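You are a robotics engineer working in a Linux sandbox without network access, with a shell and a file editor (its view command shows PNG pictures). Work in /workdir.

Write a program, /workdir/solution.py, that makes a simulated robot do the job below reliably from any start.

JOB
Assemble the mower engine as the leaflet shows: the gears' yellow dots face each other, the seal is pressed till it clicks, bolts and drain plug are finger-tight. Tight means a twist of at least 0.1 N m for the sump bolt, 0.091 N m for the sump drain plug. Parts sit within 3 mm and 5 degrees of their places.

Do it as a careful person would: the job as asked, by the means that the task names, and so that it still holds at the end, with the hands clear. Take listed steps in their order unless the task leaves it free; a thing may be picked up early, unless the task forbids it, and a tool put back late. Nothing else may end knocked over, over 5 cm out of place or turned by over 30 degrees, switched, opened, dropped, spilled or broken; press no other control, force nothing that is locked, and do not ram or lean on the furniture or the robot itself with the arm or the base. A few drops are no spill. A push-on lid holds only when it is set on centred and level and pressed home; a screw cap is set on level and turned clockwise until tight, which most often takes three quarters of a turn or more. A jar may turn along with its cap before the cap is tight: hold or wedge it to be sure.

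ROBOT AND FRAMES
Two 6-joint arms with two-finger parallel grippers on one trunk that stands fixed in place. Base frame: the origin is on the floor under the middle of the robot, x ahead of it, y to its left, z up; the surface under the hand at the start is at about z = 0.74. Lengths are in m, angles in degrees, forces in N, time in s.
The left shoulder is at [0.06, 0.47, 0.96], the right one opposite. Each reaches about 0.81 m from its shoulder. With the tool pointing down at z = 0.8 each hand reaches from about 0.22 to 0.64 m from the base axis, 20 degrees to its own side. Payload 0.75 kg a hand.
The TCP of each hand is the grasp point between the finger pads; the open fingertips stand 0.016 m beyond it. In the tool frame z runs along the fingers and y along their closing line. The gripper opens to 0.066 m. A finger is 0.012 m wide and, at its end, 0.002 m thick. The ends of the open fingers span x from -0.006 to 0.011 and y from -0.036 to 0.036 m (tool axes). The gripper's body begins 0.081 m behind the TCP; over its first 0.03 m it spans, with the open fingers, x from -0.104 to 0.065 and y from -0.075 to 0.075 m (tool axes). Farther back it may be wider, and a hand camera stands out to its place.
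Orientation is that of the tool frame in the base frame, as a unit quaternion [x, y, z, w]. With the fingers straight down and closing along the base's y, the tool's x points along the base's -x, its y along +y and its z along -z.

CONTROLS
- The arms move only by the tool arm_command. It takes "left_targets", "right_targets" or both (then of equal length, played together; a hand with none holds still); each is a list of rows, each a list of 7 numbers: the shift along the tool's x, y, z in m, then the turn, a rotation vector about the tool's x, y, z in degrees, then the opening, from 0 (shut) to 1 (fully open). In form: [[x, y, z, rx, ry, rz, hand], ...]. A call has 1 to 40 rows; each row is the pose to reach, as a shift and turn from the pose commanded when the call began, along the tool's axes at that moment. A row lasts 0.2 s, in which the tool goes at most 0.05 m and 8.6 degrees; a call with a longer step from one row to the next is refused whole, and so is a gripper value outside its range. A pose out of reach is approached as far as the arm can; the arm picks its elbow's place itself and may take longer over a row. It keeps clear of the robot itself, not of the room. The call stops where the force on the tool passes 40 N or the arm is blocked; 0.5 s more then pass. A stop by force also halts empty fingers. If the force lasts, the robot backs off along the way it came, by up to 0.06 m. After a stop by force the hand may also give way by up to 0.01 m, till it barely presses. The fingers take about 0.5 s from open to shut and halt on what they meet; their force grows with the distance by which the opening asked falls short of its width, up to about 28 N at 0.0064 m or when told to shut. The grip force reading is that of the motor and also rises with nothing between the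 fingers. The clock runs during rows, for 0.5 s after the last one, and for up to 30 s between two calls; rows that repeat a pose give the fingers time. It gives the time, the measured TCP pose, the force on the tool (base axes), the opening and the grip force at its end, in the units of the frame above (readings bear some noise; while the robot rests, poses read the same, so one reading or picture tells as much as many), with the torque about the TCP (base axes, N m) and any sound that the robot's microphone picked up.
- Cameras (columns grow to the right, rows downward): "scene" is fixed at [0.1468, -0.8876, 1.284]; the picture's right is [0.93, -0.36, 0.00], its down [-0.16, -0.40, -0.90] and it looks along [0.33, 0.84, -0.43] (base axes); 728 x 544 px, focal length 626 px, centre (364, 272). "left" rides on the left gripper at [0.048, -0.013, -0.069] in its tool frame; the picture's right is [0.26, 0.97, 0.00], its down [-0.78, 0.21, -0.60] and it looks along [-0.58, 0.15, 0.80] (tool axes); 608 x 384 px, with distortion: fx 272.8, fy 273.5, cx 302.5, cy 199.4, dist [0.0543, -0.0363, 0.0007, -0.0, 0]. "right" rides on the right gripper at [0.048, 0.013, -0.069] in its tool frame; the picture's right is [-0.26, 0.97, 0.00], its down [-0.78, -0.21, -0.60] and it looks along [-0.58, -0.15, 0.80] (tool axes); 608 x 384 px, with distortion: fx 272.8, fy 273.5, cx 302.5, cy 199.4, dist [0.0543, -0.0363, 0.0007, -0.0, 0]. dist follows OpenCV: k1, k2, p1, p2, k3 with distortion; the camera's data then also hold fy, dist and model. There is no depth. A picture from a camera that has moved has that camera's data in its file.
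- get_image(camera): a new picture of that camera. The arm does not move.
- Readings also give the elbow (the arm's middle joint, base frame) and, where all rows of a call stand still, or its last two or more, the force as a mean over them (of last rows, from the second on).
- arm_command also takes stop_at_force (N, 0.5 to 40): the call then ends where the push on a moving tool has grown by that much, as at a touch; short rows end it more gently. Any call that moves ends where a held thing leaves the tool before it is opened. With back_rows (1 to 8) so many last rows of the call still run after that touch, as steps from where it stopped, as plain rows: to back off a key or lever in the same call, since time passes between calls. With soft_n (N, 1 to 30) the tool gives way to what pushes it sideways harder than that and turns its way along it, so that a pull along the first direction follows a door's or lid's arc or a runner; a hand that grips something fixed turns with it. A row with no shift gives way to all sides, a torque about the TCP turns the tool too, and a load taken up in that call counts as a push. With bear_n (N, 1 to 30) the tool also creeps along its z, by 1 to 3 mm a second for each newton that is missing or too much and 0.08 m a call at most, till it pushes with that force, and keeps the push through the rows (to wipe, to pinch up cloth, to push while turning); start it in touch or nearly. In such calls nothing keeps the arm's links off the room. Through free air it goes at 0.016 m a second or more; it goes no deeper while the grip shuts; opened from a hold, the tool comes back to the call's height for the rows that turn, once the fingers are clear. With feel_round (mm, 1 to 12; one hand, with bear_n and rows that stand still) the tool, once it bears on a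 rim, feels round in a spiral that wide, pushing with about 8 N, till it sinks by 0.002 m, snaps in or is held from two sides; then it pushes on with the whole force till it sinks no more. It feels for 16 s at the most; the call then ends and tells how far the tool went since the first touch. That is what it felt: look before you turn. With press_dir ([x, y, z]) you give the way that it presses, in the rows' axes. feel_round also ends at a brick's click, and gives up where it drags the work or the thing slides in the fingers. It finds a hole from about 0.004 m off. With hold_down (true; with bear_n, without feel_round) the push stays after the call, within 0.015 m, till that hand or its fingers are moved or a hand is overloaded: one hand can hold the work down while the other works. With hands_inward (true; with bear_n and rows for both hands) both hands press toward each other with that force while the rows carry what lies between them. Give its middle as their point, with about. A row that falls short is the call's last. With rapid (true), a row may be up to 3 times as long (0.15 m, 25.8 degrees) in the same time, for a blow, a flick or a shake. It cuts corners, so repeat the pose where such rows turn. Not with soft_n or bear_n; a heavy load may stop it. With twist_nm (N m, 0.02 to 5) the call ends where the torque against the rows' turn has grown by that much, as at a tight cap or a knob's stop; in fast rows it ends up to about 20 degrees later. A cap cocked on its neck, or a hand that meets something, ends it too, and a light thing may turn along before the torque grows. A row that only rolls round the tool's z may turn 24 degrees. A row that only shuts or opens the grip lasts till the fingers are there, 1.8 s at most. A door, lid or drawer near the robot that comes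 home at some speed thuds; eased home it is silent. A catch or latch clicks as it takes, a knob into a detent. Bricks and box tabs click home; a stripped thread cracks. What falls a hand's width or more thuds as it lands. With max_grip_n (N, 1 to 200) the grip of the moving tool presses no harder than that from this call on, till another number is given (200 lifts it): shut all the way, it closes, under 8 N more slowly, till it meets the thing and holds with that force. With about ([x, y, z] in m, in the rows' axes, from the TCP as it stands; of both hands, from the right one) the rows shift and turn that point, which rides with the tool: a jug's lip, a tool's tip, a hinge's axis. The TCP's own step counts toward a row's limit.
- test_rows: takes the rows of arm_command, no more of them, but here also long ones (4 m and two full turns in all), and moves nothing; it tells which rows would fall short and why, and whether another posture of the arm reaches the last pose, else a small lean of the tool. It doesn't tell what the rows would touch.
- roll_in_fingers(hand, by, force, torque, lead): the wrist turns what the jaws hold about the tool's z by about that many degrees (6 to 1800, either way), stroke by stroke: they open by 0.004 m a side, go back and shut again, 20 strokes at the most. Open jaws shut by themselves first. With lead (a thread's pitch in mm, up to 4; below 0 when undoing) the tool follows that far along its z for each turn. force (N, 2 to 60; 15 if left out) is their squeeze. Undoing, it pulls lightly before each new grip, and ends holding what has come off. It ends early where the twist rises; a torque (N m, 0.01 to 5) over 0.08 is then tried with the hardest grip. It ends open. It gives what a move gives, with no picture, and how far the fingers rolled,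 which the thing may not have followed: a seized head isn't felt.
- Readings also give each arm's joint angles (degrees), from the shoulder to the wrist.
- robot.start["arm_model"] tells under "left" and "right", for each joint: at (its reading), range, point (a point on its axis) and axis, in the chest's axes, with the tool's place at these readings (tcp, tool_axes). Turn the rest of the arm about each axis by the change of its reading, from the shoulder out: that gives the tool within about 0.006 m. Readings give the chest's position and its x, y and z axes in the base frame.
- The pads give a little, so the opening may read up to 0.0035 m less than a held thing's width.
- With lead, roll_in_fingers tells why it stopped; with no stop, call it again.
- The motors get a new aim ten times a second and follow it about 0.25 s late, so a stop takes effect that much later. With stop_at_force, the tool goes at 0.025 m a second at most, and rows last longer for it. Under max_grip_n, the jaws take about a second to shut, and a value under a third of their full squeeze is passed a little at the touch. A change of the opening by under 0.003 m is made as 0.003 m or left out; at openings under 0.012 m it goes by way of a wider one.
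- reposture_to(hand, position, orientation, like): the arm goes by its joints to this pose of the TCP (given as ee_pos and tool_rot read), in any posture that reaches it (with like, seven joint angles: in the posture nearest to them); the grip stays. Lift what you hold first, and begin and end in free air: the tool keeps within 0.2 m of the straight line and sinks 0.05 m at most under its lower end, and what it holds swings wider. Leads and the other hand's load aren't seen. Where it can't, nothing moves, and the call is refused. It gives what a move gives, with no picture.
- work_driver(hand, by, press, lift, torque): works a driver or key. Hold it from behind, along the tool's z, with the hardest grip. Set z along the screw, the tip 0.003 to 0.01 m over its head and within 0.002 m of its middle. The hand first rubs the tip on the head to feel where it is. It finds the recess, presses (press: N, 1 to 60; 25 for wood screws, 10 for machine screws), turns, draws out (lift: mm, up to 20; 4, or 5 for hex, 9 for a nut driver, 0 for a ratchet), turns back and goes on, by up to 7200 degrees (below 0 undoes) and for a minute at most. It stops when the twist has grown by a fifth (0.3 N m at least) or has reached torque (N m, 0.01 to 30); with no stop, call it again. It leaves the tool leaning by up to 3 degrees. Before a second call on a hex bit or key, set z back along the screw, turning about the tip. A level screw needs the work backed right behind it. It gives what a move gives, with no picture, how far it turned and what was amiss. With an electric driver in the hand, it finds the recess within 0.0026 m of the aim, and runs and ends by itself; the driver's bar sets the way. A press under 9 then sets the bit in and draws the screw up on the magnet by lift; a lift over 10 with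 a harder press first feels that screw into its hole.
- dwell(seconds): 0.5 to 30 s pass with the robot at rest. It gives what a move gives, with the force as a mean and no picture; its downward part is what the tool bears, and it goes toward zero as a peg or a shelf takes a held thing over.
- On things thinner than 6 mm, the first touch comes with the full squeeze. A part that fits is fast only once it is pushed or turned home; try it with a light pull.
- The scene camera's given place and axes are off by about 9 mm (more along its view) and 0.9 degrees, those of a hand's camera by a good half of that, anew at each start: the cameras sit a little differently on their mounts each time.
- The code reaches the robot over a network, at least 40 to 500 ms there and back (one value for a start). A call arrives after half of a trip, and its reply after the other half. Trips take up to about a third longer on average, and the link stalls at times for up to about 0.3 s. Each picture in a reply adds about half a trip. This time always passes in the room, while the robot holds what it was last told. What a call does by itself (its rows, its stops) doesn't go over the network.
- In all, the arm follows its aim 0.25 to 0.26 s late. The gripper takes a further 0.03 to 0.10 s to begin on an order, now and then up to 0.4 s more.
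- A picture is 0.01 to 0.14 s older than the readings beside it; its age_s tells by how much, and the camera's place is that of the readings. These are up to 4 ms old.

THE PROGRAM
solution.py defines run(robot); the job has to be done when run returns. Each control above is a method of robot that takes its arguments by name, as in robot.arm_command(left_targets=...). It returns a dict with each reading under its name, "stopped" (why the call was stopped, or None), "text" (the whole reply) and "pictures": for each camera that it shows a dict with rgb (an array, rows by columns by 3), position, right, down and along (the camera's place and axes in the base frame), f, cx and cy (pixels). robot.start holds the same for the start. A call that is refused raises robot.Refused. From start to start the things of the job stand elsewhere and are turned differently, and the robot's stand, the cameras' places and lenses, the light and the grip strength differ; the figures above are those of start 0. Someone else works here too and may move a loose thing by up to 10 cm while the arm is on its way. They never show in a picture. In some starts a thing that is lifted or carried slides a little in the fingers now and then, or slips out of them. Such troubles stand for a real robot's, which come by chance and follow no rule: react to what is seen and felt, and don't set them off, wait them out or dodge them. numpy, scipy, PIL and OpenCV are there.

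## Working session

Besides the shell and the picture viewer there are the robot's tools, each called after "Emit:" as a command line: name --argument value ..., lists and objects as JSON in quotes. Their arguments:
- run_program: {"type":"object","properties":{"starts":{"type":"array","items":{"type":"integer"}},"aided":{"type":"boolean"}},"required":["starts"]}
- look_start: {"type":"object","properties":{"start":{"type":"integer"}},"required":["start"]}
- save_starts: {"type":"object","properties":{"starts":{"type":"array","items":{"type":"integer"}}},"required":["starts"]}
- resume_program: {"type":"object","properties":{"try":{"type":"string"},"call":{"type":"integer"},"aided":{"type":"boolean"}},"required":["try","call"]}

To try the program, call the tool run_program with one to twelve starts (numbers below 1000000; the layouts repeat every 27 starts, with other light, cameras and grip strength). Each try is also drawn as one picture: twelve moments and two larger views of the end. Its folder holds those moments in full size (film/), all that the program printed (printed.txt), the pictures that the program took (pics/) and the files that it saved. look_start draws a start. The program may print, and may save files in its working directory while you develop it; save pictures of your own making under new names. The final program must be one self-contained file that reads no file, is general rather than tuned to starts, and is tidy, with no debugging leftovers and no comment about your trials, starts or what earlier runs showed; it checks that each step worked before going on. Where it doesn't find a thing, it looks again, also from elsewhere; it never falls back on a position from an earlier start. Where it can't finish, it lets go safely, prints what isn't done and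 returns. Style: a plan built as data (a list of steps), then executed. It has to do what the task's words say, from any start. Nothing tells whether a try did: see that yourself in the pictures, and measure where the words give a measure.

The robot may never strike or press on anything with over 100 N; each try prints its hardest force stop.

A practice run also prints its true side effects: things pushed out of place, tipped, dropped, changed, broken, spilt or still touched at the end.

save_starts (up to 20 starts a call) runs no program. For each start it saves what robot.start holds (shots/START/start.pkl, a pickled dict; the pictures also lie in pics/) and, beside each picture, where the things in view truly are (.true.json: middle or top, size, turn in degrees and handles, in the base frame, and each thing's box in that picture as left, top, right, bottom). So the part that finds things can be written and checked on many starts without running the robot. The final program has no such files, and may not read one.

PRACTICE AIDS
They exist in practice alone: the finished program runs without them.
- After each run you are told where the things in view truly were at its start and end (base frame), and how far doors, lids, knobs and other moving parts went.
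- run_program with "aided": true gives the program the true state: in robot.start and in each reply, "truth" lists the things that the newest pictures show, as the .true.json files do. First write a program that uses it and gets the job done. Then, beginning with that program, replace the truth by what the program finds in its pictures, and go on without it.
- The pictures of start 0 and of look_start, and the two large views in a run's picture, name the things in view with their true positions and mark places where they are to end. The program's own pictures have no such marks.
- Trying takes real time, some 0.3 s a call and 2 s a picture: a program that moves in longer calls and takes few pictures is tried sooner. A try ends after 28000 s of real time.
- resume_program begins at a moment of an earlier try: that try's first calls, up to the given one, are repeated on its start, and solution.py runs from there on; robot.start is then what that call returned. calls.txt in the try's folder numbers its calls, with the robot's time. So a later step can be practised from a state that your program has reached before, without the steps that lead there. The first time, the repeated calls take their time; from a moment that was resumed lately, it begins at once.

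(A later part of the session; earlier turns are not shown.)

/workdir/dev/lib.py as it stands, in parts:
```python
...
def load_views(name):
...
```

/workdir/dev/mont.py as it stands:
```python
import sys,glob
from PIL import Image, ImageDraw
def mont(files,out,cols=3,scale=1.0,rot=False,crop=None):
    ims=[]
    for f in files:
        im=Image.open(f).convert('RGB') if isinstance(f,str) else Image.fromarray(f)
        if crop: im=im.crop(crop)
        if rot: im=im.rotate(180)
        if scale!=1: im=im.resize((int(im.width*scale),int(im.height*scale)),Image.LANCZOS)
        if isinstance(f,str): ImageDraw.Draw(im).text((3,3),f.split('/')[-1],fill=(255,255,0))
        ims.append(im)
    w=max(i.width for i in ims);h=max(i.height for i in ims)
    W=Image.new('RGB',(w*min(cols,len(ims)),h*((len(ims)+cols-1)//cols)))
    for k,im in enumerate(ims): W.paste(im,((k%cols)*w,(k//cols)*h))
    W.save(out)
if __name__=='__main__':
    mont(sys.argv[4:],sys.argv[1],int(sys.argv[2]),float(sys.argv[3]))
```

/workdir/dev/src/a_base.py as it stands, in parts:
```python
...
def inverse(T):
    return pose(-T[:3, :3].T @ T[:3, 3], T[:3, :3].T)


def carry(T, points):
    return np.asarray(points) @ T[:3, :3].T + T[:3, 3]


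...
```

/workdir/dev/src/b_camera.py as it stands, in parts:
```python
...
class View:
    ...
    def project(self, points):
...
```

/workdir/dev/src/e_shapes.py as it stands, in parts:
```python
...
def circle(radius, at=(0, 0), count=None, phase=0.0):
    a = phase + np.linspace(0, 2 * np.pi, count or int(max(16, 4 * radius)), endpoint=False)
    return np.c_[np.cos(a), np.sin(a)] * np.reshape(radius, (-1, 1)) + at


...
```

```bash
cd /workdir/dev/src; cat f_fit.py g_find.py
```

```text
# ---------------------------------------------------------------------------- fitting shapes to pictures

class Thing:
    def __init__(self, kind, T, score=0.0):
        self.kind, self.shape, self.T, self.score = kind, SHAPES[kind], T, score

    def at(self, T):
        return Thing(self.kind, T)

    def points(self, count=300):
        return carry(self.T, self.shape.cloud[::(len(self.shape.cloud) // count) | 1])

    def holds(self, points):
        return self.shape.holds(carry(inverse(self.T), points) / MM)

    @property
    def middle(self):
        return carry(self.T, (self.shape.low + self.shape.high) / 2)

    @property
    def radius(self):
        return norm(self.shape.high - self.shape.low) / 2

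    def blocks(self, points, eye):
        back = inverse(self.T)
        return self.shape.blocks(carry(back, points), carry(back, eye))


def visible(points, view, others):
    seen = view.sees(view.project(points), 4) & ((points - view.eye) @ view.T[:3, 2] > 0.02)
    if seen.any():
        middle = points[seen].mean(0)
        way, spread = middle - view.eye, norm(points[seen] - middle).max()
        for other in others:
            nearest = view.eye + way * np.clip((other.middle - view.eye) @ way / (way @ way), 0, 1)
            if seen.any() and norm(nearest - other.middle) < other.radius + spread:
                seen[seen] = ~other.blocks(points[seen] + 1.2 * MM * unit(view.eye - points[seen]), view.eye)
    return seen


class Sighting:
    """The edges of a thing that one picture should show, and the picture's contrast around them."""

    BLEND = np.array([[0.33, 0.4, 0.27], [0.8, -0.8, 0], [0.3, 0.3, -0.6]], np.float32)

    def __init__(self, thing, view, others, reach):
        points, along = thing.shape.outline(carry(inverse(thing.T), view.eye))
        seen = visible(carry(thing.T, points), view, others)
        self.view, self.points, self.along, self.count = view, points[seen], along[seen], seen.sum()
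        self.pixel = (thing.middle - view.eye) @ view.T[:3, 2] / view.focal[0]
        if self.count:
            uv, pad = view.project(carry(thing.T, self.points)), min(reach / abs(self.pixel), 150) + 8
            self.corner = np.maximum(uv.min(0) - pad, 0).astype(int)
            right, bottom = (uv.max(0) + pad).astype(int)
            self.image = np.sqrt(view.rgb[self.corner[1]:bottom, self.corner[0]:right] + np.float32(6)) @ self.BLEND.T

    def lay(self, T):
        """The edges' pixels, their normals, and how the pixels follow a nudge of the thing."""
        points = carry(T, self.points)
        uv = self.view.project(points)
        slope = np.stack([self.view.project(points + 1e-5 * e) - uv for e in np.eye(3)], -1) * 1e5
        along = unit(np.einsum('nij,nj->ni', slope, self.along @ T[:3, :3].T))
        follow = np.concatenate([slope, np.cross((points - T[:3, 3])[:, None], slope)], 2)
        return uv - self.corner, along[:, ::-1] * [1, -1], follow

    def blur(self, sigma):
        smooth = cv2.GaussianBlur(self.image, (0, 0), sigma)
        du, dv = (cv2.Sobel(smooth, cv2.CV_32F, 1 - k, k, scale=np.hypot(sigma, 1) / 8) for k in (0, 1))
        self.tensor = np.stack([(du * du).sum(2), (du * dv).sum(2), (dv * dv).sum(2)], -1)

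    def answer(self, uv, normal):
        """From 0 to 1, how well the picture shows an edge with this normal at each pixel."""
        a, b, c = np.moveaxis(sample(self.tensor, uv), -1, 0)
        across = np.maximum(a * normal[..., 0] ** 2 + 2 * b * normal[..., 0] * normal[..., 1] + c * normal[..., 1] ** 2, 0)
        return across / (across + 4 * np.maximum(a + c - across, 0) + 0.04)

    def nearest_edges(self, uv, normal, reach):
        """How far along its normal each edge lies from one in the picture, and how clear that one is."""
        steps = np.arange(-reach - 1.5, reach + 1.6, 0.5)
        line = uv[:, None] + normal[:, None] * steps[:, None]
        profile = sum(sample(self.image, line + normal[:, None, ::-1] * [k, -k]) for k in (-0.8, 0, 0.8)) / 3
        strength, steps = norm(profile[:, 3:] - profile[:, :-3]), steps[:-3] + 0.75
        left, here, right = strength[:, :-2], strength[:, 1:-1], strength[:, 2:]
        clear = here ** 2 / (here ** 2 + 0.25) * (here >= left) * (here >= right)
        best = np.arange(len(uv)), (clear * np.sqrt(here) * np.exp(-(steps[1:-1] / reach) ** 2 * 1.5)).argmax(1)
        between = (right - left)[best] / np.maximum((2 * here - left - right)[best], 1e-6) / 4
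        return steps[1:-1][best[1]] + np.clip(between, -0.25, 0.25), clear[best]


def sightings(thing, views, others=(), reach=4 * MM, most=6):
    """The pictures that show a thing best."""
    def merit(view):
        return unit(view.eye - thing.middle)[2] - 4 * norm(view.eye - thing.middle)

    found, others = [], [o for o in others if o is not thing]
    corners = thing.middle + circle(thing.radius * 0.5, count=4) @ np.eye(3)[:2]
    for view in sorted(views, key=merit, reverse=True):
        if len(found) < most and visible(corners, view, ()).any():
            sighting = Sighting(thing, view, others, reach)
            found += [sighting] if sighting.count > 7 else []
    return found


def search(poses, sights, steps=np.zeros((1, 6)), grain=0.0):
    """Of these poses with each of these nudges, the one whose edges fall best on those in the pictures, and its score."""
    total, count = np.zeros((len(poses), len(steps))), 1e-9
    for s in sights:
        s.blur(max(0.6, 0.6 * grain / s.pixel))
        for scores, T in zip(total, poses):
            uv, normal, follow = (a[::1 + s.count // 150] for a in s.lay(T))
            scores += s.answer(uv + (follow @ steps.T).transpose(2, 0, 1), normal).mean(1) * min(s.count, 60)
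        count += min(s.count, 60)
    i, j = np.unravel_index(total.argmax(), total.shape)
    return nudged(poses[i], steps[j]), total[i, j] / count


def refine(T, sights, freedom, reaches=(3, 2, 1.5, 1.5)):
    """Draws a pose onto the pictures' edges. The rows of freedom are the nudges that are likely."""
    start, amount = T, np.zeros(len(freedom))
    for reach in reaches:
        rows, misses, weights = [np.zeros((0, len(freedom)))], [[]], [[]]
        for s in sights:
            uv, normal, follow = s.lay(T)
            miss, clear = s.nearest_edges(uv, normal, reach)
            rows.append(np.einsum('ni,nij->nj', normal, follow) @ freedom.T)
            misses.append(miss)
            weights.append(clear * min(1.0, (60 / s.count) ** 0.5))
        J, miss, clear = np.vstack(rows), np.concatenate(misses), np.concatenate(weights)
        step = np.zeros(len(freedom))
        for _ in range(4):
            w = 2 * clear / (1 + ((miss - J @ step) / (0.35 * reach)) ** 2) ** 1.5
            step = np.linalg.solve((J.T * w) @ J + np.eye(len(step)), (J.T * w) @ miss - amount)
        amount += step
        T = nudged(start, amount @ freedom)
    return T


def freedom(shift=(0, 0, 0), turn=(0, 0, 0), axes=np.eye(3)):
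    """Likely shifts (mm) and turns (degrees) along and about these axes."""
    rows = np.kron(np.eye(2), axes.T) * np.r_[np.multiply(shift, MM), np.multiply(turn, DEG)][:, None]
    return rows[rows.any(1)]


def lattice(reach, grain, rises=(0,)):
    """Level shifts within reach, at each of these rises."""
    steps = np.arange(-round(reach / grain), round(reach / grain) + 1) * grain
    return np.array([(x, y, z, 0, 0, 0) for x in steps for y in steps for z in rises if np.hypot(x, y) <= reach * 1.1])


class Fingertips:
    """The edges of the open fingers that stand out in their own camera's pictures."""

    def __init__(self, view):
        ends = np.array([corners[[[0, 1], [2, 5], [3, 7]]] for corners in finger_corners(view.width)]).reshape(-1, 2, 3)
        along = np.repeat(ends[:, 1] - ends[:, 0], 20, 0)
        self.edges = np.repeat(ends[:, 0], 20, 0) + along * np.tile(np.linspace(0.05, 0.8, 20), 6)[:, None], unit(along)
        self.T, self.middle, self.shape = view.tool, view.tool[:3, 3], self

    def outline(self, eye):
        return self.edges


def find_fingertips(arm, views):
    """Places the fingers in front of their camera; they are what stays sharp in the mean of its pictures."""
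    own = [v for v in views if v.arm is arm]
    mean = copy.copy(own[-1])
    mean.rgb, mean.hidden = sum(v.rgb.astype(np.float32) for v in own) / len(own), None
    sights = [Sighting(Fingertips(mean), mean, (), 6 * MM)]
    T, _ = search([mean.tool], sights, lattice(3.5 * MM, 0.5 * MM, np.arange(-3, 3.1, 0.5) * MM), 0.5 * MM)
    T = refine(T, sights, freedom((2, 2, 2), (0, 0, 0.1), T[:3, :3]))
    arm.tips = arm.tips @ inverse(mean.tool) @ T
    for v in own:
        arm.place(v)


# ---------------------------------------------------------------------------- finding things

# Chromas against that of the bench, and how widely each strays.
GREY, BLUE, GREEN = (-0.24, -0.25, 0.13), (-0.85, -0.72, 0.4), (-0.7, 0.12, 0.3)
YELLOW, RED, WOODEN = (-0.05, 0.52, 0.2), (0.3, -0.2, 0.3), (-0.03, 0.08, 0.2)

# How a kind looks: its colour, how many times it repeats in a turn (0: round), the leans (degrees)
# at which it comes to rest, the score of its edges when it fits, and the radius (mm) of its dot.
Looks = namedtuple('Looks', 'colour repeats leans score dot', defaults=(0,))
LOOKS = {
    'crankcase': Looks(GREY, 1, (0,), 0.78), 'leaflet': Looks(GREY, 1, (0,), 0.7), 'cover': Looks(GREY, 1, (0,), 0.78),
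    'gasket': Looks(GREEN, 1, (0,), 0.83), 'camshaft': Looks(GREY, 1, (0, 49.5, 126), 0.55, 34),
    'pulley': Looks(YELLOW, 0, (0,), 0.79), 'bearing': Looks(RED, 0, (0,), 0.85), 'washer': Looks(YELLOW, 0, (0,), 0.88),
    'sleeve': Looks(BLUE, 0, (0, 90), 0.8), 'timing gear': Looks(GREY, 1, (0,), 0.55, 16.6), 'seal': Looks(GREY, 0, (0,), 0.86),
    'governor gear': Looks(GREY, 2, (0,), 0.45), 'plug': Looks(YELLOW, 6, (0, 104, 55), 0.58),
    'rack': Looks(WOODEN, 1, (0,), 0.85), 'gasket stand': Looks(WOODEN, 2, (0,), 0.75), 'washer stand': Looks(WOODEN, 2, (0,), 0.65),
    'bolt': Looks(GREY, 6, (82,), 0.58), 'dowel': Looks(GREY, 0, (0, 90), 0.65),
}
FIXTURES = ('crankcase', 'leaflet', 'rack', 'gasket stand', 'washer stand')
EVERYTHING = [*LOOKS, 'bolt', 'bolt', 'bolt', 'dowel']


def likeness(tint, colour):
    return np.exp(-((tint[..., 0] - colour[0]) ** 2 + (tint[..., 1] - colour[1]) ** 2) / (2 * colour[2] ** 2))


def resting(kind, turn, tilt=0.0):
    """A thing that rests on the bench with its middle over the origin."""
    thing = Thing(kind, pose(rotation=rot_z(turn) @ rot_y(tilt)))
    return thing.at(shifted(thing.T, [*-thing.middle[:2], BENCH - thing.points(3000)[:, 2].min()]))


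class Plan:
    """The bench from above, layer by layer: the level edges and the colours that the pictures agree on."""

    def __init__(self, views, corner, size):
        self.views, self.corner, self.shape = views, np.array(corner), np.round(np.divide(size, 2 * MM)).astype(int) * 2
        self.layers, self.open = {}, np.ones(self.shape, np.float32)

    def cells(self, points):
        return np.round((points[..., :2] - self.corner) / MM).astype(np.int32)

    def bench(self):
        """The corners of the bench's top."""
        wood = (cv2.blur(self.layer(0)[..., 2], (9, 9)) > -0.07) & np.any(self.layer(0) != 0, -1)
        _, patches, sizes, _ = cv2.connectedComponentsWithStats(cv2.morphologyEx(np.uint8(wood), cv2.MORPH_OPEN, np.ones((31, 31))))
        areas = np.r_[0, sizes[1:, cv2.CC_STAT_AREA]]
        cells = np.argwhere((areas > areas.max() / 5)[patches])
        return self.corner + cv2.boxPoints(cv2.minAreaRect(cells.astype(np.float32))) * MM

    def restrict(self, outline, inside):
        """From now on looks only well inside a convex outline, or well outside it."""
        mask = cv2.fillConvexPoly(np.zeros(self.shape, np.uint8), cv2.convexHull(self.cells(outline)[:, ::-1].copy()), 1)
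        self.open *= mask if inside else 1 - cv2.dilate(mask, np.ones((7, 7)))

    def layer(self, height, cell=1):
        """Edges as vectors of twice their angle, and tints, at this many millimetres."""
        if (height, cell) not in self.layers:
            self.layers[height, cell] = self.gather(height) if cell == 1 else \
                cv2.GaussianBlur(self.layer(height), (0, 0), 1.2)[::cell, ::cell] * np.float32([2, 2, 1, 1])
        return self.layers[height, cell]

    def gather(self, height):
        total = np.zeros((*self.shape, 5), np.float32)
        for view in self.views:
            over = view.eye[2] - BENCH - height * MM
            first, last = (np.clip((view.eye[:2] + k * over - self.corner) / MM, 0, self.shape).astype(int) for k in (-1.3, 1.3))
            if (last - first).min() < 8:
                continue
            corner = self.corner + first * MM
            top, valid = view.plan_view(corner, last - first, MM, BENCH + height * MM)
            smooth = cv2.GaussianBlur(np.sqrt(top + np.float32(6)) @ Sighting.BLEND.T, (0, 0), 0.7)
            dx, dy = (cv2.Sobel(smooth, cv2.CV_32F, k, 1 - k, scale=1 / 8) for k in (0, 1))
            xx, xy, yy = (np.einsum('ijk,ijk->ij', a, b) for a, b in ((dx, dx), (dx, dy), (dy, dy)))
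            x, y = (((corner[k] - view.eye[k] + np.arange((last - first)[k]) * MM) / over) ** 2 for k in (0, 1))
            weight = (valid / (1 + x[:, None] + y) ** 3 / over ** 2).astype(np.float32)
            share = weight / (xx + yy + 0.1)
            total[first[0]:last[0], first[1]:last[1]] += np.dstack(
                [(yy - xx) * share, -2 * xy * share, view.tint(top)[..., :2] * weight[..., None], weight])
        return total[..., :4] / (total[..., 4:] + 0.1)

    def match(self, thing, cell):
        """How well a thing's edges and colour fit with it over each cell instead of over the origin."""
        half = int(thing.radius / MM / cell) + 8

        def stamp(points, values):
            kernel = np.zeros((2 * half + 1,) * 2, np.float32)
            np.add.at(kernel, tuple(np.round(points[:, :2] / MM / cell).astype(int).T + half), values)
            return kernel

        def layer_of(points):
            return int(np.median(points[:, 2] - BENCH) / MM / 4 + 0.5) * 4

        points, along = thing.shape.outline(carry(inverse(thing.T), thing.middle + UP))
        points, along = carry(thing.T, points), along @ thing.T[:3, :3].T
        height = layer_of(points)
        near = np.abs(points[:, 2] - BENCH - height * MM) < 6 * MM
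        layer, angle = self.layer(height, cell), 2 * bearing(along[near].T)
        body = thing.points(20000)
        inside = (stamp(body[np.abs(body[:, 2] - BENCH - height * MM) < 10 * MM], 1) > 0).astype(np.float32)
        whole = (stamp(body, 1) > 0).astype(np.float32)
        around = cv2.dilate(whole, np.ones((3, 3)), iterations=5) - cv2.dilate(whole, np.ones((3, 3)))
        colour = LOOKS[thing.kind].colour
        terms = [(likeness(layer[..., 2:], colour) * (colour is not WOODEN), inside / inside.sum() - 0.8 * around / around.sum()),
                 (layer[..., 0], stamp(points[near], np.cos(angle) / len(angle))),
                 (layer[..., 1], stamp(points[near], np.sin(angle) / len(angle)))]
        mask = self.open[::cell, ::cell]
        return mask * sum(cv2.filter2D(image * mask, -1, kernel, borderType=cv2.BORDER_CONSTANT) for image, kernel in terms)

    def guesses(self, kind, tilt, known):
        """The likeliest poses of a kind at one lean, apart from where known things are."""
        looks, size = LOOKS[kind], Thing(kind, pose()).radius
        cell = 2 if size > 30 * MM else 1
        whole = 2 * np.pi / (1 if tilt else looks.repeats) if tilt or (looks.repeats and not looks.dot and size > 20 * MM) else 1e-3
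        trials = [resting(kind, turn, tilt) for turn in np.arange(0, whole, np.clip(4 * MM / size, 2.5 * DEG, 15 * DEG))]
        best, which = -1.0, 0
        for i, trial in enumerate(trials):
            score = self.match(trial, cell)
            best, which = np.maximum(best, score), np.where(score > best, i, which)
        peaks = np.argwhere((best == cv2.dilate(best, np.ones((13, 13)))) & (best > 0.1))
        for peak in peaks[np.argsort(-best[tuple(peaks.T)])]:
            trial, place = trials[which[tuple(peak)]], self.corner + peak * cell * MM
            if overlap(trial.at(shifted(trial.T, [*place, 0 if kind in FIXTURES else 14 * MM])), known) < 0.3:
                yield trial.at(shifted(trial.T, [*place, 0]))


def overlap(thing, others):
    """The share of a thing that lies in others."""
    points = thing.points(150)
    inside = np.zeros(len(points), bool)
    for other in others:
        if other is not thing and norm(other.middle - thing.middle) < other.radius + thing.radius:
            inside |= other.holds(points)
    return inside.mean()


def tints(points, sights, others):
    """The mean tint at each of these points, and which of them are seen."""
    total, count = np.zeros((len(points), 3)), np.zeros(len(points))
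    for s in sights:
        seen = visible(points, s.view, others)
        total[seen] += s.view.tint(sample(s.view.rgb, s.view.project(points[seen])))
        count += seen
    return total / np.maximum(count, 1)[:, None], count > 0


def spun(T, angle):
    return T @ pose(rotation=rot_z(angle))


def face_dot(thing, sights, others):
    """Turns a gear's pose so that its dot lies on the yellow one."""
    turns = np.arange(0, 360, 2) * DEG
    ring = np.c_[circle(LOOKS[thing.kind].dot * MM, count=180), np.full(180, thing.shape.faces[:, 2].min() + MM)]
    tint, seen = tints(carry(thing.T, ring), sights, others)
    yellow = np.clip(tint[:, 1] - np.median(tint[seen, 1]) - 0.15, 0, None) * seen if seen.any() else 0 * turns
    peak = turns[(yellow + np.roll(yellow, 1) + np.roll(yellow, -1)).argmax()]
    near = wrap(turns - peak)
    weight = yellow * (np.abs(near) < 4.5 / LOOKS[thing.kind].dot)
    return spun(thing.T, peak + (weight @ near) / (weight.sum() + 1e-9)), yellow.max() > 0.1


def rate(thing, sights, others):
    """About 1 for a thing whose edges and colour the pictures show."""
    looks = LOOKS[thing.kind]
    body = thing.shape.faces if lean(thing.T) < 0.3 else thing.shape.cloud[::len(thing.shape.cloud) // 150 | 1]
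    tint, seen = tints(carry(thing.T, body) + 0.5 * MM * UP, sights, [o for o in others if o is not thing])
    colour = likeness(tint[seen], looks.colour).mean() if seen.any() else 0.0
    thing.parts = search([thing.T], sights)[1], colour  #dev
    return search([thing.T], sights)[1] / looks.score * min(1.0, 0.3 + colour / (0.7 if looks.colour is not RED else 0.5))


def fit(thing, views, others, reach=4 * MM, rises=(0,), respin=True):
    """The thing where the pictures show it, within reach of where it is thought to be."""
    looks, fitted = LOOKS[thing.kind], thing.at(thing.T)
    others = [o for o in others if o is not thing]
    lying, grain = lean(thing.T) > 20 * DEG, max(MM, reach / 5)
    sights = sightings(fitted, views, others, reach + max(rises) + thing.radius / 5)
    if not sights:
        return fitted
    poses = [fitted.T]
    if lying or (looks.repeats and not looks.dot and thing.radius > 20 * MM):
        poses = [turned(fitted.T, rot_z(k * grain / thing.radius), thing.middle) for k in range(-3, 4)]
    if respin and looks.dot:
        poses = [spun(T, k * 0.6 / looks.dot) for T in poses for k in range(-3, 5)][::3 if lying else 2]
    fitted.T, _ = search(poses, sights, lattice(reach, grain, rises), grain)
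    dotted = True
    for _ in range(2):
        if respin and looks.dot:
            fitted.T, dotted = face_dot(fitted, sights, others)
        elif respin and looks.repeats > 1 and looks.colour is not WOODEN:
            turns = np.arange(0, 360 / looks.repeats, 12) * DEG
            fitted.T, _ = search([spun(fitted.T, turn) for turn in turns], sights, lattice(MM, MM))
        sights = sightings(fitted, views, others)
        raised = len(sights) > 1 and (lying or fitted.T[2, 3] > BENCH + MM)
        likely = freedom((2, 2, 1.5 if raised else 0.2), (2, 2, 3) if raised else (0, 0, 3 * bool(looks.repeats)))
        if lying and looks.repeats:
            likely = np.vstack([likely, np.r_[0, 0, 0, fitted.T[:3, 2] * 4 * DEG]])
        fitted.T = refine(fitted.T, sights, likely)
    fitted.score = rate(fitted, sights, others) * (1.0 if dotted else 0.7)
    return fitted


def find(plan, kind, count, known):
    """The best fitting things of a kind, best first, that do not lie in known things or in each other."""
    size = Thing(kind, pose()).radius
    fits, found = [], []
    for tilt in LOOKS[kind].leans:
        for guess in itertools.islice(plan.guesses(kind, tilt * DEG, known), count + (3 if size > 80 * MM else 7)):
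            thing = fit(guess, plan.views, known)
            if kind not in FIXTURES and (thing.score < 0.93 or overlap(thing, known) > 0.1):
                fits.append(fit(guess, plan.views, known, rises=np.arange(0, 25, 2) * MM))
                fits[-1].score *= 0.95
            fits.append(thing)
            found = []
            for thing in sorted(fits, key=lambda t: -t.score):
                if overlap(thing, known + found) < 0.3 and all(norm(thing.middle - f.middle) > 8 * MM for f in found):
                    found.append(thing)
            if sum(thing.score > 0.85 for thing in found) >= count:
                return found
    return found


def find_all(views, kinds, known, bench=None, corner=(0.2, -0.7), size=(0.72, 1.4)):
    """Things of these kinds beside the known ones, and the bench's outline."""
    plan, found = Plan(views, corner, size), []
    bench = plan.bench() if bench is None else bench
    plan.restrict(bench + unit(bench - bench.mean(0)) * 12 * MM, inside=True)
    for kind in sorted(set(kinds), key=list(LOOKS).index):
        for leaflet in (thing for thing in known + found if thing.kind == 'leaflet'):
            plan.restrict(leaflet.points(20000), inside=False)
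        count = list(kinds).count(kind)
        F = find(plan, kind, count, known + found); report(kind, count, F)  #dev
        found += [thing for thing in F[:count] if thing.score > (0.65 if kind in FIXTURES else 0.55)]
    return found, bench
```

```bash
cd /workdir/dev; cat src/h_room.py lib.py t_grip.py t_find.py x_servo2.py; ls ../data ../runs
```

```text
# ---------------------------------------------------------------------------- room for the hand

def section(x0, x1, y0, y1, z, step, filled=False):
    """Points round a rectangle across the tool, or all over it; in millimetres."""
    xs, ys = (np.linspace(a, b, int((b - a) / step) + 2) for a, b in ((x0, x1), (y0, y1)))
    return [(x, y, z) for x in xs for y in ys if filled or x in (x0, x1) or y in (y0, y1)]


FINGER_SKIN = np.vstack([section(*(np.interp(-z, (-15.5, 45, 81), side) for side in
                                   ((-1.5, -23, -27), (9.5, 21, 21), (0, 5.5, 8), (2.3, 28, 34))), z, 3 + (15.5 - z) / 8)
                         for z in (15.5, 12.5, 9, 5, 0, -6, -13, -21, -30, -40, -51, -63, -75)]) * MM
BODY_SKIN = np.vstack([section(-109, 70, -80, 80, -77, 15, True), section(35, 96, -32, 32, -51, 14, True),
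                       *(section(-130, 70, -80, 80, z, 22) for z in (-100, -125, -160))]) * MM


def hand_points(width):
    """Points on the hand at this opening, in the tool's frame."""
    finger = FINGER_SKIN + [0, width / 2, 0]
    return np.vstack([finger, finger * [1, -1, 1], BODY_SKIN])


class Relief:
    """The heights of the things on the bench, grown sideways by several margins."""

    CORNER, SIZE, MARGINS = np.array([0.1, -0.8]), (900, 1600), np.array([0, 1, 2, 3, 5, 8, 12])

    def __init__(self, things):
        heights = np.zeros(self.SIZE, np.float32)
        for thing in things:
            points = carry(thing.T, thing.shape.cloud)
            np.maximum.at(heights, self.cells(points), points[:, 2].astype(np.float32))
        heights = cv2.morphologyEx(heights, cv2.MORPH_CLOSE, np.ones((3, 3)))
        self.maps = np.dstack([cv2.dilate(heights, cv2.getStructuringElement(cv2.MORPH_ELLIPSE, (2 * m + 1,) * 2))
                               for m in self.MARGINS])

    def cells(self, points):
        return tuple(np.clip((points[..., k] - self.CORNER[k]) / MM + 0.5, 0, self.SIZE[k] - 1).astype(int) for k in (0, 1))

    def room(self, poses, points, upright=3.0):
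        """For each pose of these points, how near they come to a thing; room above one counts upright times."""
        placed = (points @ np.swapaxes(poses[..., :3, :3], -1, -2) + poses[..., None, :3, 3]).astype(np.float32)
        over = np.maximum(placed[..., 2:] - self.maps[self.cells(placed)], 0)
        room = np.hypot(self.MARGINS.astype(np.float32) * MM, upright * over).min((-1, -2))
        return np.where(placed[..., 2].min(-1) > BENCH - 1.6 * MM, np.minimum(room, 12 * MM), 0)


# ---------------------------------------------------------------------------- grips

# How a kind is held: the width between the fingers, how far down its axis the fingertips go, and
# its greatest width across the fingers' way (all in mm), and the most that the tool may lean to its axis.
Hold = namedtuple('Hold', 'width floor across pitch')
HOLDS = {
    'timing gear': Hold(38, 4, 42, 40), 'camshaft': Hold(14, 54, 14, 40), 'governor gear': Hold(43, 1.5, 47, 40),
    'sleeve': Hold(12, 9.5, 12, 40), 'washer': Hold(35, -0.5, 36, 40), 'bearing': Hold(42, 3, 44, 40),
    'dowel': Hold(10, 12, 10, 40), 'gasket': Hold(6.7, -4, 7, 40), 'cover': Hold(46, 27, 46, 40), 'bolt': Hold(13, 39.7, 15, 50),
    'plug': Hold(16, 11.2, 18.5, 50), 'seal': Hold(35.8, 2.5, 36, 40), 'pulley': Hold(52, 4, 54, 40),
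}
KEYED = ('timing gear', 'camshaft', 'gasket', 'cover')
PITCHES = np.arange(-140, 141, 10) * DEG


def grip_sites(kind):
    """Where (x, y in mm) and facing which way the fingers may take a kind."""
    if kind != 'gasket':
        return [((0, 0), heading) for heading in np.arange(0, 360, 10) * DEG]
    band = Shape(1).line(belt(WALL, 0), 0).edges[::4]
    return [(at, bearing(along * way)) for at, along in zip(band[:, :2], band[:, 3:5]) for way in (1, -1)
            if norm(at - np.array(DOWELS_AT + BOLTS_AT)).min() > 23]


def grip_pose(kind, at, heading, pitch):
    """The tool's pose in the frame of the thing that it holds."""
    axes = tool_axes(heading, pitch)
    pad = axes @ [4, 0, 15 - 4 * abs(np.sin(pitch))]
    lowest = (np.array([(-1, 0, 15), (9, 0, 15), (-4, 0, 7), (10.5, 0, 7)]) @ axes[2]).min()
    return pose(np.r_[at - pad[:2], HOLDS[kind].floor - lowest] * MM, axes)


GRIPS = {kind: np.array([[grip_pose(kind, *site, pitch) for pitch in PITCHES] for site in grip_sites(kind)]) for kind in HOLDS}


def grip_costs(arm, thing, relief, gap_, rise):
    """For each of a thing's grips, how awkward it is for this arm, down on the thing and risen from it."""
    hold, tools = HOLDS[thing.kind], thing.T @ GRIPS[thing.kind]
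    risen = tools.copy()
    risen[..., 2, 3] += rise
    low, high = arm.rough_joints(tools), arm.rough_joints(risen)
    leeway = np.minimum(arm.chain.leeway(low), arm.chain.leeway(high))
    slant, skew = np.arccos(np.clip(-tools[..., 2, 2], -1, 1)), np.abs(tools[..., 2, 1])
    usable = (leeway > 3 * DEG) & (slant < (hold.pitch + 6) * DEG) & (skew < 0.13) & (np.abs(low - high).max(-1) < 60 * DEG)
    room = np.zeros(usable.shape)
    room[usable] = relief.room(tools[usable], hand_points(hold.across * MM + 2 * gap_))
    cost = (slant / (25 * DEG)) ** 2 + (np.maximum(15 * DEG - leeway, 0) / (7 * DEG)) ** 2 + (skew / 0.1) ** 2
    return np.where(room > 0.5 * MM, cost + 12 * np.exp(-room / (1.5 * MM)) - room / (40 * MM), np.inf)
"""dev loader: execs the src parts into this module"""
import glob as _g, os as _os, sys, pickle, time
for _f in sorted(_g.glob('/workdir/dev/src/*.py')):
    exec(compile(open(_f).read(), _f, 'exec'))
np.set_printoptions(precision=2, suppress=True, linewidth=220)
sys.path.insert(0, '/workdir/dev')
from mont import mont
class FakeRobot:
    def __init__(s, start): s.start = start
def dump_views(views, arms, name, **more):
    out = []
    for v in views:
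        d = dict(v.__dict__); d['arm'] = v.arm.hand; out.append({k: x for k, x in d.items() if not k.startswith('_')})
    pickle.dump(dict(views=out, arms={a.hand: dict(errors=a.errors, mount=a.mount, **({'tips': a.tips, 'wood': a.wood})) for a in arms}, **more), open(name, 'wb'))
def load_views(name):
    D = pickle.load(open(name, 'rb'))
    R = FakeRobot(pickle.load(open('/workdir/shots/0/start.pkl', 'rb')))
    A = {h: Arm(R, h) for h in ('left', 'right')}
    for h, a in A.items(): a.__dict__.update(D['arms'][h])
    V = []
    for d in D['views']:
        v = View.__new__(View); v.__dict__.update(d); v.arm = A[d['arm']]; V.append(v)
    for a in A.values():
        if a.wood is None and any(v.arm is a for v in V): a.wood = wood_colour([v for v in V if v.arm is a])
    return A, V, D
def overlay(v, things, p, half, n=300, gamma=.7, others=()):
    """crop around p with the things' visible edges drawn"""
    uv0=v.project(np.array(p,float));r=half/((p-v.eye)@v.T[:3,2])*v.focal[0];k=n/(2*r)
    M=np.array([[k,0,n/2-k*uv0[0]],[0,k,n/2-k*uv0[1]]]);im=cv2.warpAffine(v.rgb,M,(n,n),flags=cv2.INTER_CUBIC)
    im=(255*(im/255)**gamma).astype(np.uint8)
    for t in things:
        s=Sighting(t,v,[o for o in list(things)+list(others) if o is not t],0)
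        for u in v.project(carry(t.T,s.points))@M[:,:2].T+M[:,2]:
            if abs(u).max()<5000: cv2.circle(im,tuple(int(x) for x in np.round(u*8)),6,(255,0,255),-1,cv2.LINE_AA,3)
    return im

NAMES={'timing gear':'timing gear','camshaft':'camshaft','governor gear':'governor gear','governor sleeve':'sleeve','thrust washer':'washer','ball bearing':'bearing','dowel pin':'dowel','sump gasket':'gasket','sump cover':'cover','drive pulley':'pulley','oil seal':'seal','sump drain plug':'plug','sump bolt':'bolt'}
def all_truth(n):
    import json
    out=[]
    for f in _g.glob('/workdir/shots/%d/pics/*.true.json'%(n%27)):
        t=json.load(open(f))
        for e in (t if isinstance(t,list) else t['things']):
            if e['name'] in NAMES and not any(o['name']==e['name'] and norm(np.subtract(o['centre'],e['centre']))<.004 for o in out): out.append(e)
    return out

def report(kind,count,F): pass
from lib import *
RIMZ=71.7
SE=[('timing gear',(0,0),61.6,146,bearing(CAM_AT)),('camshaft',CAM_AT,27,45,bearing(CAM_AT)+np.pi),('governor gear',GOVERNOR_AT,62.8,86.5,0),('sleeve',GOVERNOR_AT,73.5,86.5,0),('washer',(0,0),75.6,146,0),('bearing',(0,0),77.6,146,0),
*[('dowel',a,61.7,72,0) for a in DOWELS_AT],('gasket',(0,0),76.7,146,0),('cover',(0,0),73.5,146,0),*[('bolt',a,70,98,0) for a in BOLTS_AT],('plug',PLUG_AT,100,104,0),('seal',(0,0),112,146,0),('pulley',(0,0),120,146,0)]
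for n in map(int,sys.argv[1:]):
    A,V,D=load_views(f'/workdir/data/s{n}.pkl');K=[Thing(*k) for k in pickle.load(open(f'/workdir/data/k{n}.pkl','rb'))[0]];E=[k for k in K if k.kind=='crankcase'][0];t=time.time()
    todo=list(K);out=[]
    for kind,at,z,mouth,turn in SE:
        c=[k for k in todo if k.kind==kind]
        if not c: continue
        th=c[0];todo.remove(th);R=Relief([k for k in K if k is not th]);seat=th.at(E.T@pose([at[0]*MM,at[1]*MM,z*MM],rot_z(turn)));res=[];pk=[];st=[]
        for h,a in A.items():
            p=grip_costs(a,th,R,3*MM,30*MM);s=grip_costs(a,seat,R,1.5*MM,(mouth-z+12)*MM);pk.append(p.min());st.append(s.min())
            if kind not in KEYED: p,s=p.min(0,keepdims=True),s.min(0,keepdims=True)
            tot=p+s;i=np.unravel_index(tot.argmin(),tot.shape);res.append((tot.min(),h[0],PITCHES[i[1]]/DEG))
        b=min(res);out.append('%s %s'%(kind[:4],'%s%.0f/%.0f'%(b[1],b[2],b[0]) if b[0]<1e3 else 'RELAY(%.0f,%.0f)'%(min(pk),min(st))));th.T=seat.T
    print(n,'E(%.2f,%.2f)'%tuple(E.T[:2,3]),' '.join(out),'t%.0f'%(time.time()-t))
import lib
from lib import *
from cal_runs import mosaic
def report(kind,count,F):
    out=[];bad=len(F)<count
    for i,f in enumerate(F[:count+1]):
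        own=[e for e in TR if NAMES[e['name']]==kind]
        d=min([norm(e['centre']-f.middle) for e in own] or [0]) if len(own)==count else 0;z=(f.points(3000)[:,2].min()-BENCH)/MM
        out.append('%s%.2f(%.2f %.2f) z%.0f l%.0f %s'%('' if i<count else '| ',f.score,*getattr(f,'parts',(0,0)),z,lean(f.T)/DEG,'' if d<.014 else '?(%.2f,%.2f)'%tuple(f.middle[:2])))
        bad|=(i<count and (f.score<.85 or d>.014 or (abs(z)>1.5 and kind!='gasket'))) or (i==count and f.score>.6)
    if bad: print('%-13s'%kind,'  '.join(out))
lib.report=report
for n in map(int,sys.argv[1:]):
  A,V,D=load_views(f'/workdir/data/s{n}.pkl');TR=all_truth(n);t=time.time();print('== start',n)
  K,bench=find_all(V,EVERYTHING,[]);print('  t%.0f'%(time.time()-t),len(K),'bench %.3f x %.3f'%tuple(sorted(norm(bench-np.roll(bench,1,0))[:2])))
  pickle.dump(([(k.kind,k.T,k.score) for k in K],bench),open(f'/workdir/data/k{n}.pkl','wb'))
  im=np.ascontiguousarray(mosaic(V));px=lambda p:(int(1399-(p[1]+.7)/MM),int(699-(p[0]-.2)/MM))
  cv2.polylines(im,[np.array([px(p) for p in bench])],True,(0,255,255))
  for k in K:
    for p in carry(k.T,k.shape.outline(carry(inverse(k.T),k.middle+UP))[0]): cv2.circle(im,px(p),0,(255,0,255))
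    cv2.putText(im,k.kind[:6],px(k.middle+[.012,-.008,0]),0,.45,(0,255,255))
  cv2.imwrite(f'/workdir/v/f{n}.png',im[...,::-1])
import sys; sys.path.insert(0,'/workdir/dev')
import os; os.environ['OMP_NUM_THREADS']='1'
from lib import *
L=[]
def run(robot):
    try: go(robot)
    finally: pickle.dump(L,open('servo.pkl','wb'))
def go(robot):
    arms=[Arm(robot,h) for h in ('left','right')]
    for arm in arms:
        arm.resume(); arm.swing(station(arm,*PARK))
    rng=np.random.default_rng(1)
    calls=[0]; f=Arm.follow
    def follow(s,*a,**k): calls[0]+=1; return f(s,*a,**k)
    Arm.follow=follow
    for arm in arms:
      for rep in range(14):
        T=pose([rng.uniform(.38,.5),rng.uniform(-.2,-.05)*arm.side,rng.uniform(.84,.9)],tool_axes(arm.side*rng.uniform(-30,100)*DEG,rng.choice([0,20])*DEG))
        q=arm.joints_for(T)
        if q is None or arm.joints_for(shifted(T,UP*.05)) is None: continue
        tip=carry(T,[0,0,.02])
        arm.swing(arm.joints_for(shifted(T,UP*.05)))
        v=arm.chain.jacobian(q,tip)[:,1]; v=v/v[2]
        H=turned(shifted(T,0*UP),rot(v[3:]*.006),arm.chain.shoulder); 
        arm.glide(H)
        e0=gap(arm.tool@pose([0,0,.02]),H@pose([0,0,.02]))
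        W=np.diag(1/np.array([.35*MM,.35*MM,2.5*MM,.8*DEG,.8*DEG,1*DEG]))
        P=np.eye(6);P[[0,1,3,4,5],2]=-v[[0,1,3,4,5]]
        calls[0]=0; left=arm.settle(H,carry(H,[0,0,.02]),W@P); n=calls[0]
        e1=P@gap(arm.tool@pose([0,0,.02]),H@pose([0,0,.02]))
        q1=arm.q.copy(); dq=q[1]-q1[1]+.15*DEG
        arm.follow([q1+np.eye(6)[1]*dq*t for t in eased(5)])
        e2=gap(arm.tool@pose([0,0,.02]),T@pose([0,0,.02]));e2=P@e2
        S=np.repeat([MM,DEG],3)
        print(arm.hand[0],n,'%.1f'%left,e0[:3]/MM,e1/S,e2/S)
      print(arm.leads/DEG)
      arm.swing(station(arm,*PARK))
../data:
close0.pkl
k0.pkl
k1.pkl
k11.pkl
k12.pkl
k14.pkl
k19.pkl
k2.pkl
k3.pkl
k4.pkl
k5.pkl
k6.pkl
k7.pkl
k8.pkl
k9.pkl
m0.png
m1.png
m11.png
m12.png
m14.png
m19.png
m2.png
m3.png
m4.png
m5.png
m6.png
m7.png
m8.png
m9.png
s0.pkl
s1.pkl
s11.pkl
s12.pkl
s14.pkl
s19.pkl
s2.pkl
s3.pkl
s4.pkl
s5.pkl
s6.pkl
s7.pkl
s8.pkl
s9.pkl

../runs:
003_start9
004_start0
006_start0
007_start0
007_start1
007_start2
008_start0
008_start13
008_start3
009_start0
009_start7
010_start0
010_start7
011_start0
011_start1
012_start0
013_start0
014_start11
014_start12
014_start14
014_start19
014_start2
014_start3
014_start4
014_start5
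014_start6
014_start7
014_start8
014_start9
015_start0
015_start3
016_start0
017_start3
018_start3
```

View /workdir/start0/pics/000_scene.png

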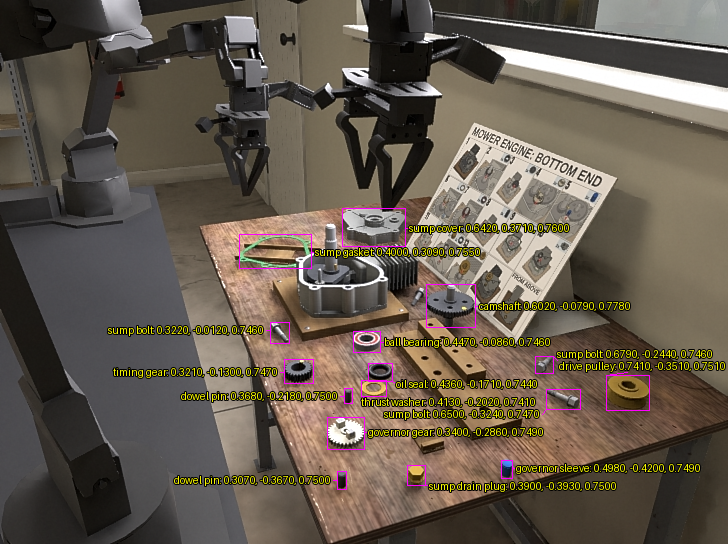

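```bash
cd /workdir/dev; cat > /tmp/h.py <<'E'
import sys; sys.path.insert(0,'/workdir/dev')
from lib import *
A,V,D=load_views('/workdir/data/close0.pkl')
G=[v for v in V if getattr(v,'tag','')=='grip']
print(len(G))
ims=[]
for v in G:
    e=carry(inverse(v.other),v.eye)/MM; print(e)
for v in G[:6]:
    im=cv2.resize((255*(v.rgb/255)**.5).astype(np.uint8),None,fx=1.3,fy=1.3)
    for x in range(-140,101,20):
        for z in range(-160,21,20):
            u=(v.project(carry(v.other,np.array([x,0,z])*MM))+.5)*1.3-.5
            cv2.circle(im,tuple(int(a) for a in u),2 if x%100==0 or z%100==0 else 1,(255,0,255) if x%100==0 or z%100==0 else (0,255,255),-1)
    ims.append(im)
h,w=ims[0].shape[:2]
while len(ims)%2: ims.append(ims[0]*0)
cv2.imwrite('/workdir/v/a.png',np.vstack([np.hstack(ims[i:i+2]) for i in range(0,len(ims),2)])[...,::-1])
E
OMP_NUM_THREADS=1 python /tmp/h.py; cat mont.py
```

```text
0
import sys,glob
from PIL import Image, ImageDraw
def mont(files,out,cols=3,scale=1.0,rot=False,crop=None):
    ims=[]
    for f in files:
        im=Image.open(f).convert('RGB') if isinstance(f,str) else Image.fromarray(f)
        if crop: im=im.crop(crop)
        if rot: im=im.rotate(180)
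        if scale!=1: im=im.resize((int(im.width*scale),int(im.height*scale)),Image.LANCZOS)
        if isinstance(f,str): ImageDraw.Draw(im).text((3,3),f.split('/')[-1],fill=(255,255,0))
        ims.append(im)
    w=max(i.width for i in ims);h=max(i.height for i in ims)
    W=Image.new('RGB',(w*min(cols,len(ims)),h*((len(ims)+cols-1)//cols)))
    for k,im in enumerate(ims): W.paste(im,((k%cols)*w,(k//cols)*h))
    W.save(out)
if __name__=='__main__':
    mont(sys.argv[4:],sys.argv[1],int(sys.argv[2]),float(sys.argv[3]))Traceback (most recent call last):
  File "/tmp/h.py", line 16, in <module>
    h,w=ims[0].shape[:2]
        ~~~^^^
IndexError: list index out of range
```

View /workdir/v/a.png

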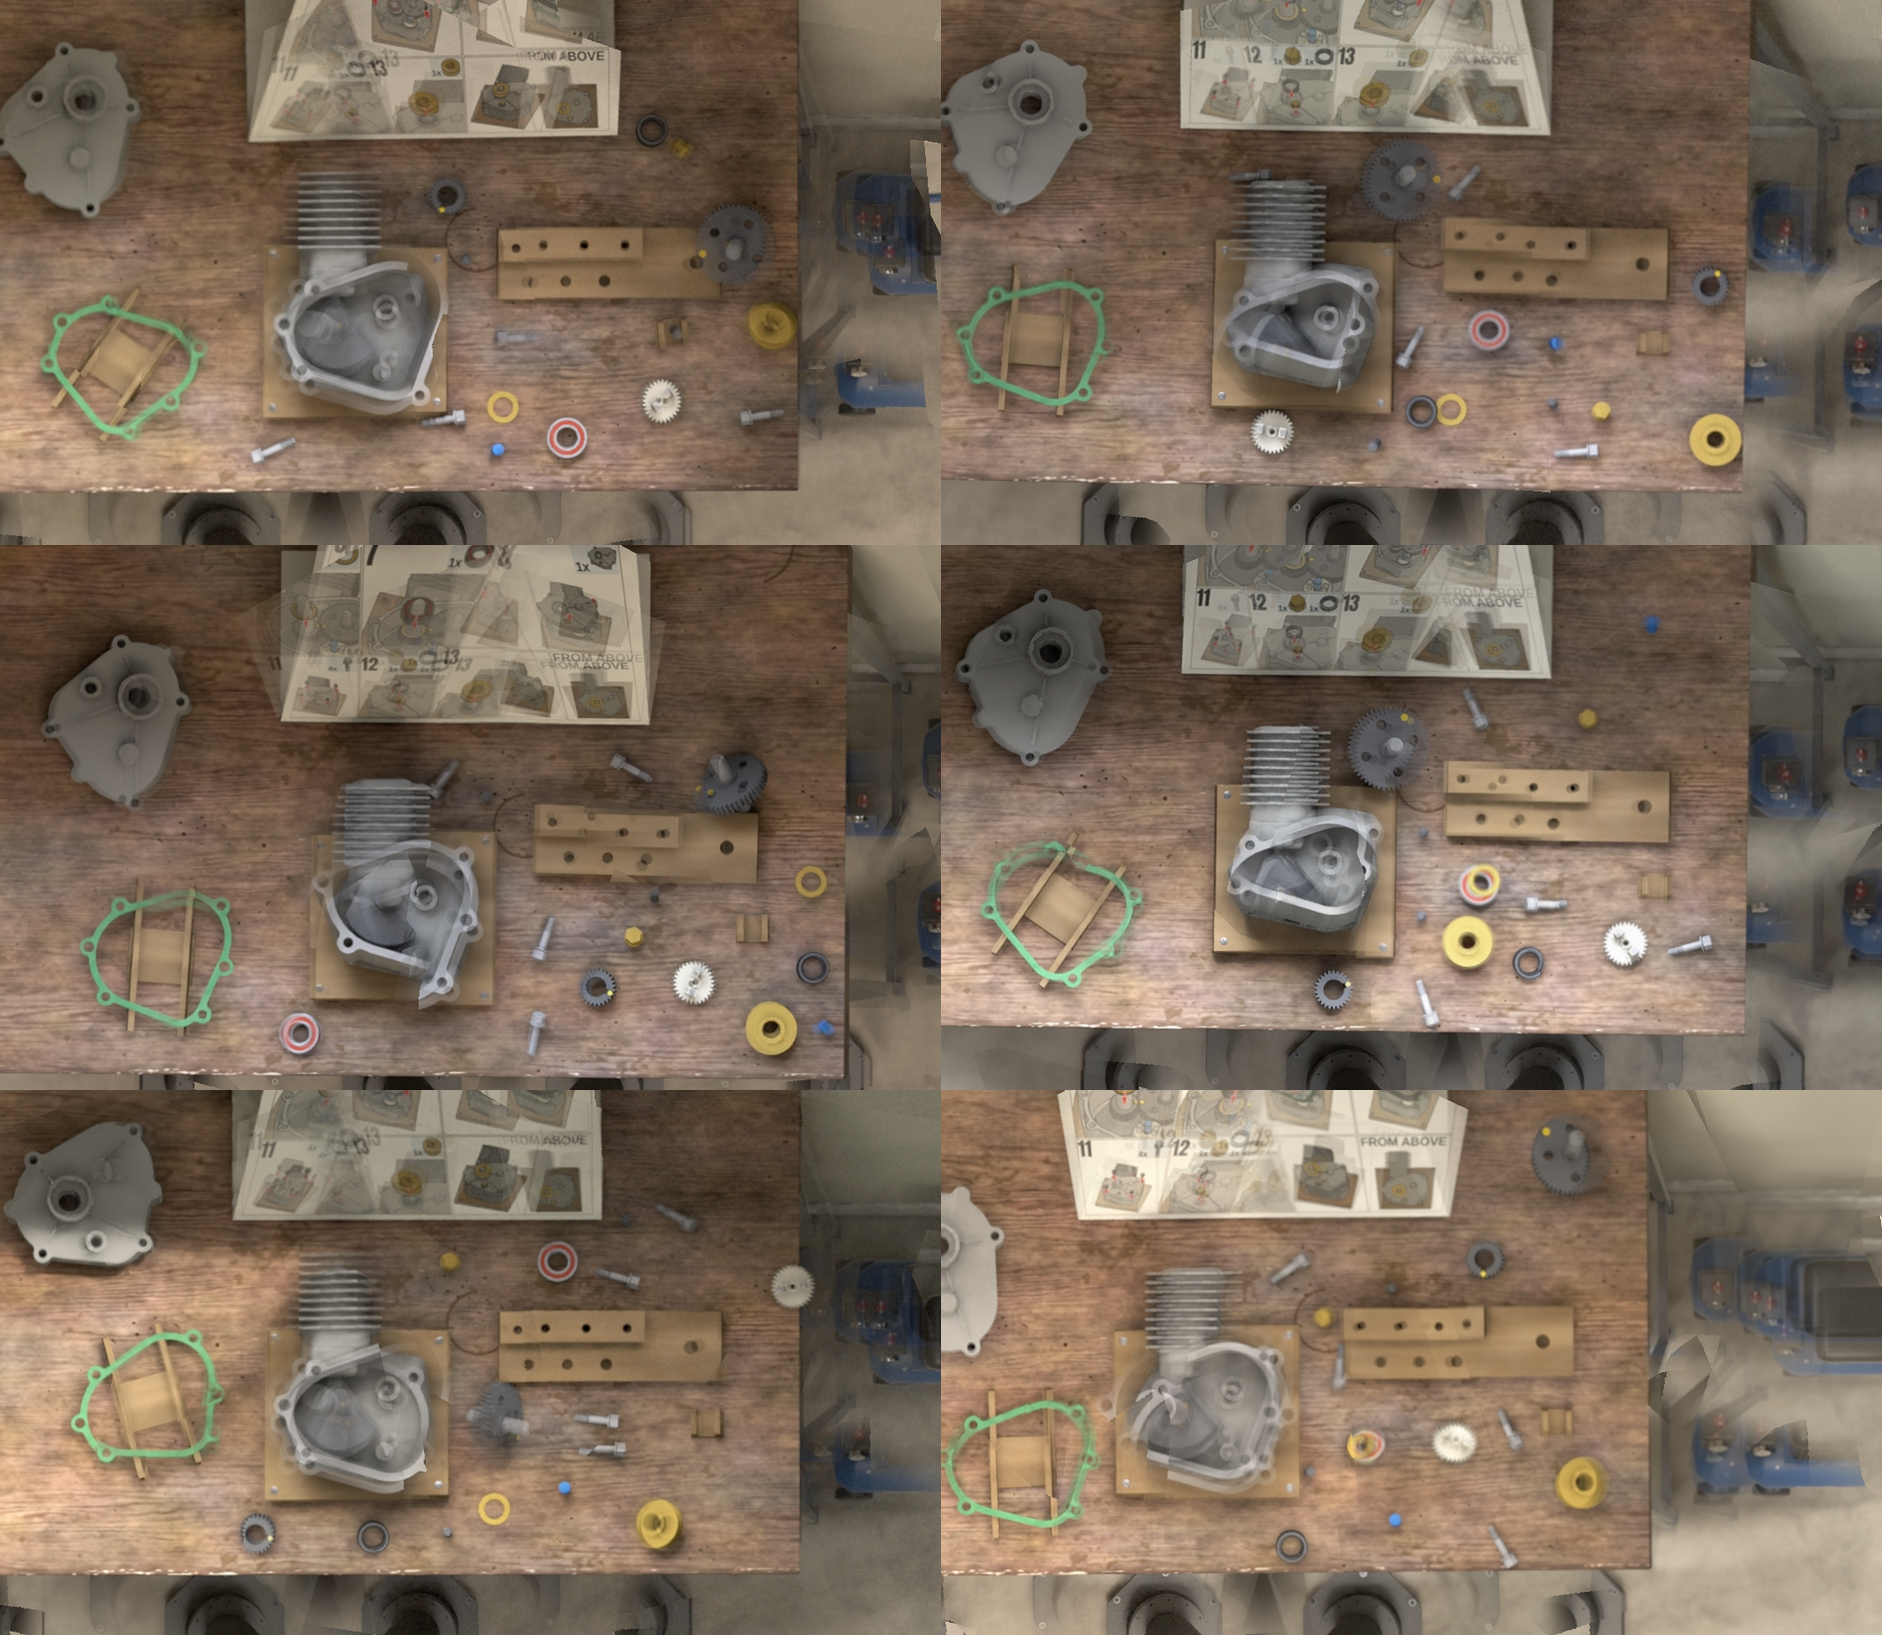

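```bash
cd /workdir/dev; sed -i 's#/workdir/data/close0.pkl#/workdir/runs/012_start0/close.pkl#; s/G\[:6\]/G[:2]/' /tmp/h.py; OMP_NUM_THREADS=1 python /tmp/h.py
```

```text
6
[  13.71 -344.26  -57.32]
[ 251.4  -233.26  -59.73]
[342.53  13.22 -59.22]
[-230.32 -253.2   -59.72]
[-342.16  -15.37  -61.1 ]
[-253.39  229.57  -59.63]
```

```bash
cd /workdir/dev; cat > /tmp/h.py <<'E'
import sys; sys.path.insert(0,'/workdir/dev')
from lib import *
A,V,D=load_views('/workdir/runs/012_start0/close.pkl')
G=[v for v in V if getattr(v,'tag','')=='grip']
def face(v,ax,rng):
    a=np.arange(*rng,.4);z=np.arange(-230,30,.4)
    P=np.zeros((len(z),len(a),3));P[...,ax]=a[None];P[...,2]=z[:,None]
    uv=v.project(carry(v.other,P*MM)).astype(np.float32)
    im=cv2.remap((255*(v.rgb/255)**.45).astype(np.uint8),uv[...,0],uv[...,1],cv2.INTER_CUBIC)
    for x in range(-140,141,20):
        for zz in range(-220,21,20):
            cv2.circle(im,(int((x-rng[0])/.4),int((zz+230)/.4)),2,(255,0,255) if x%100==0 or zz%100==0 else (0,255,255),-1)
    return im
cv2.imwrite('/workdir/v/a.png',np.hstack([face(G[0],0,(-130,120)),face(G[2],1,(-100,100))])[...,::-1])
E
OMP_NUM_THREADS=1 python /tmp/h.py
```

```text
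(no output)
```

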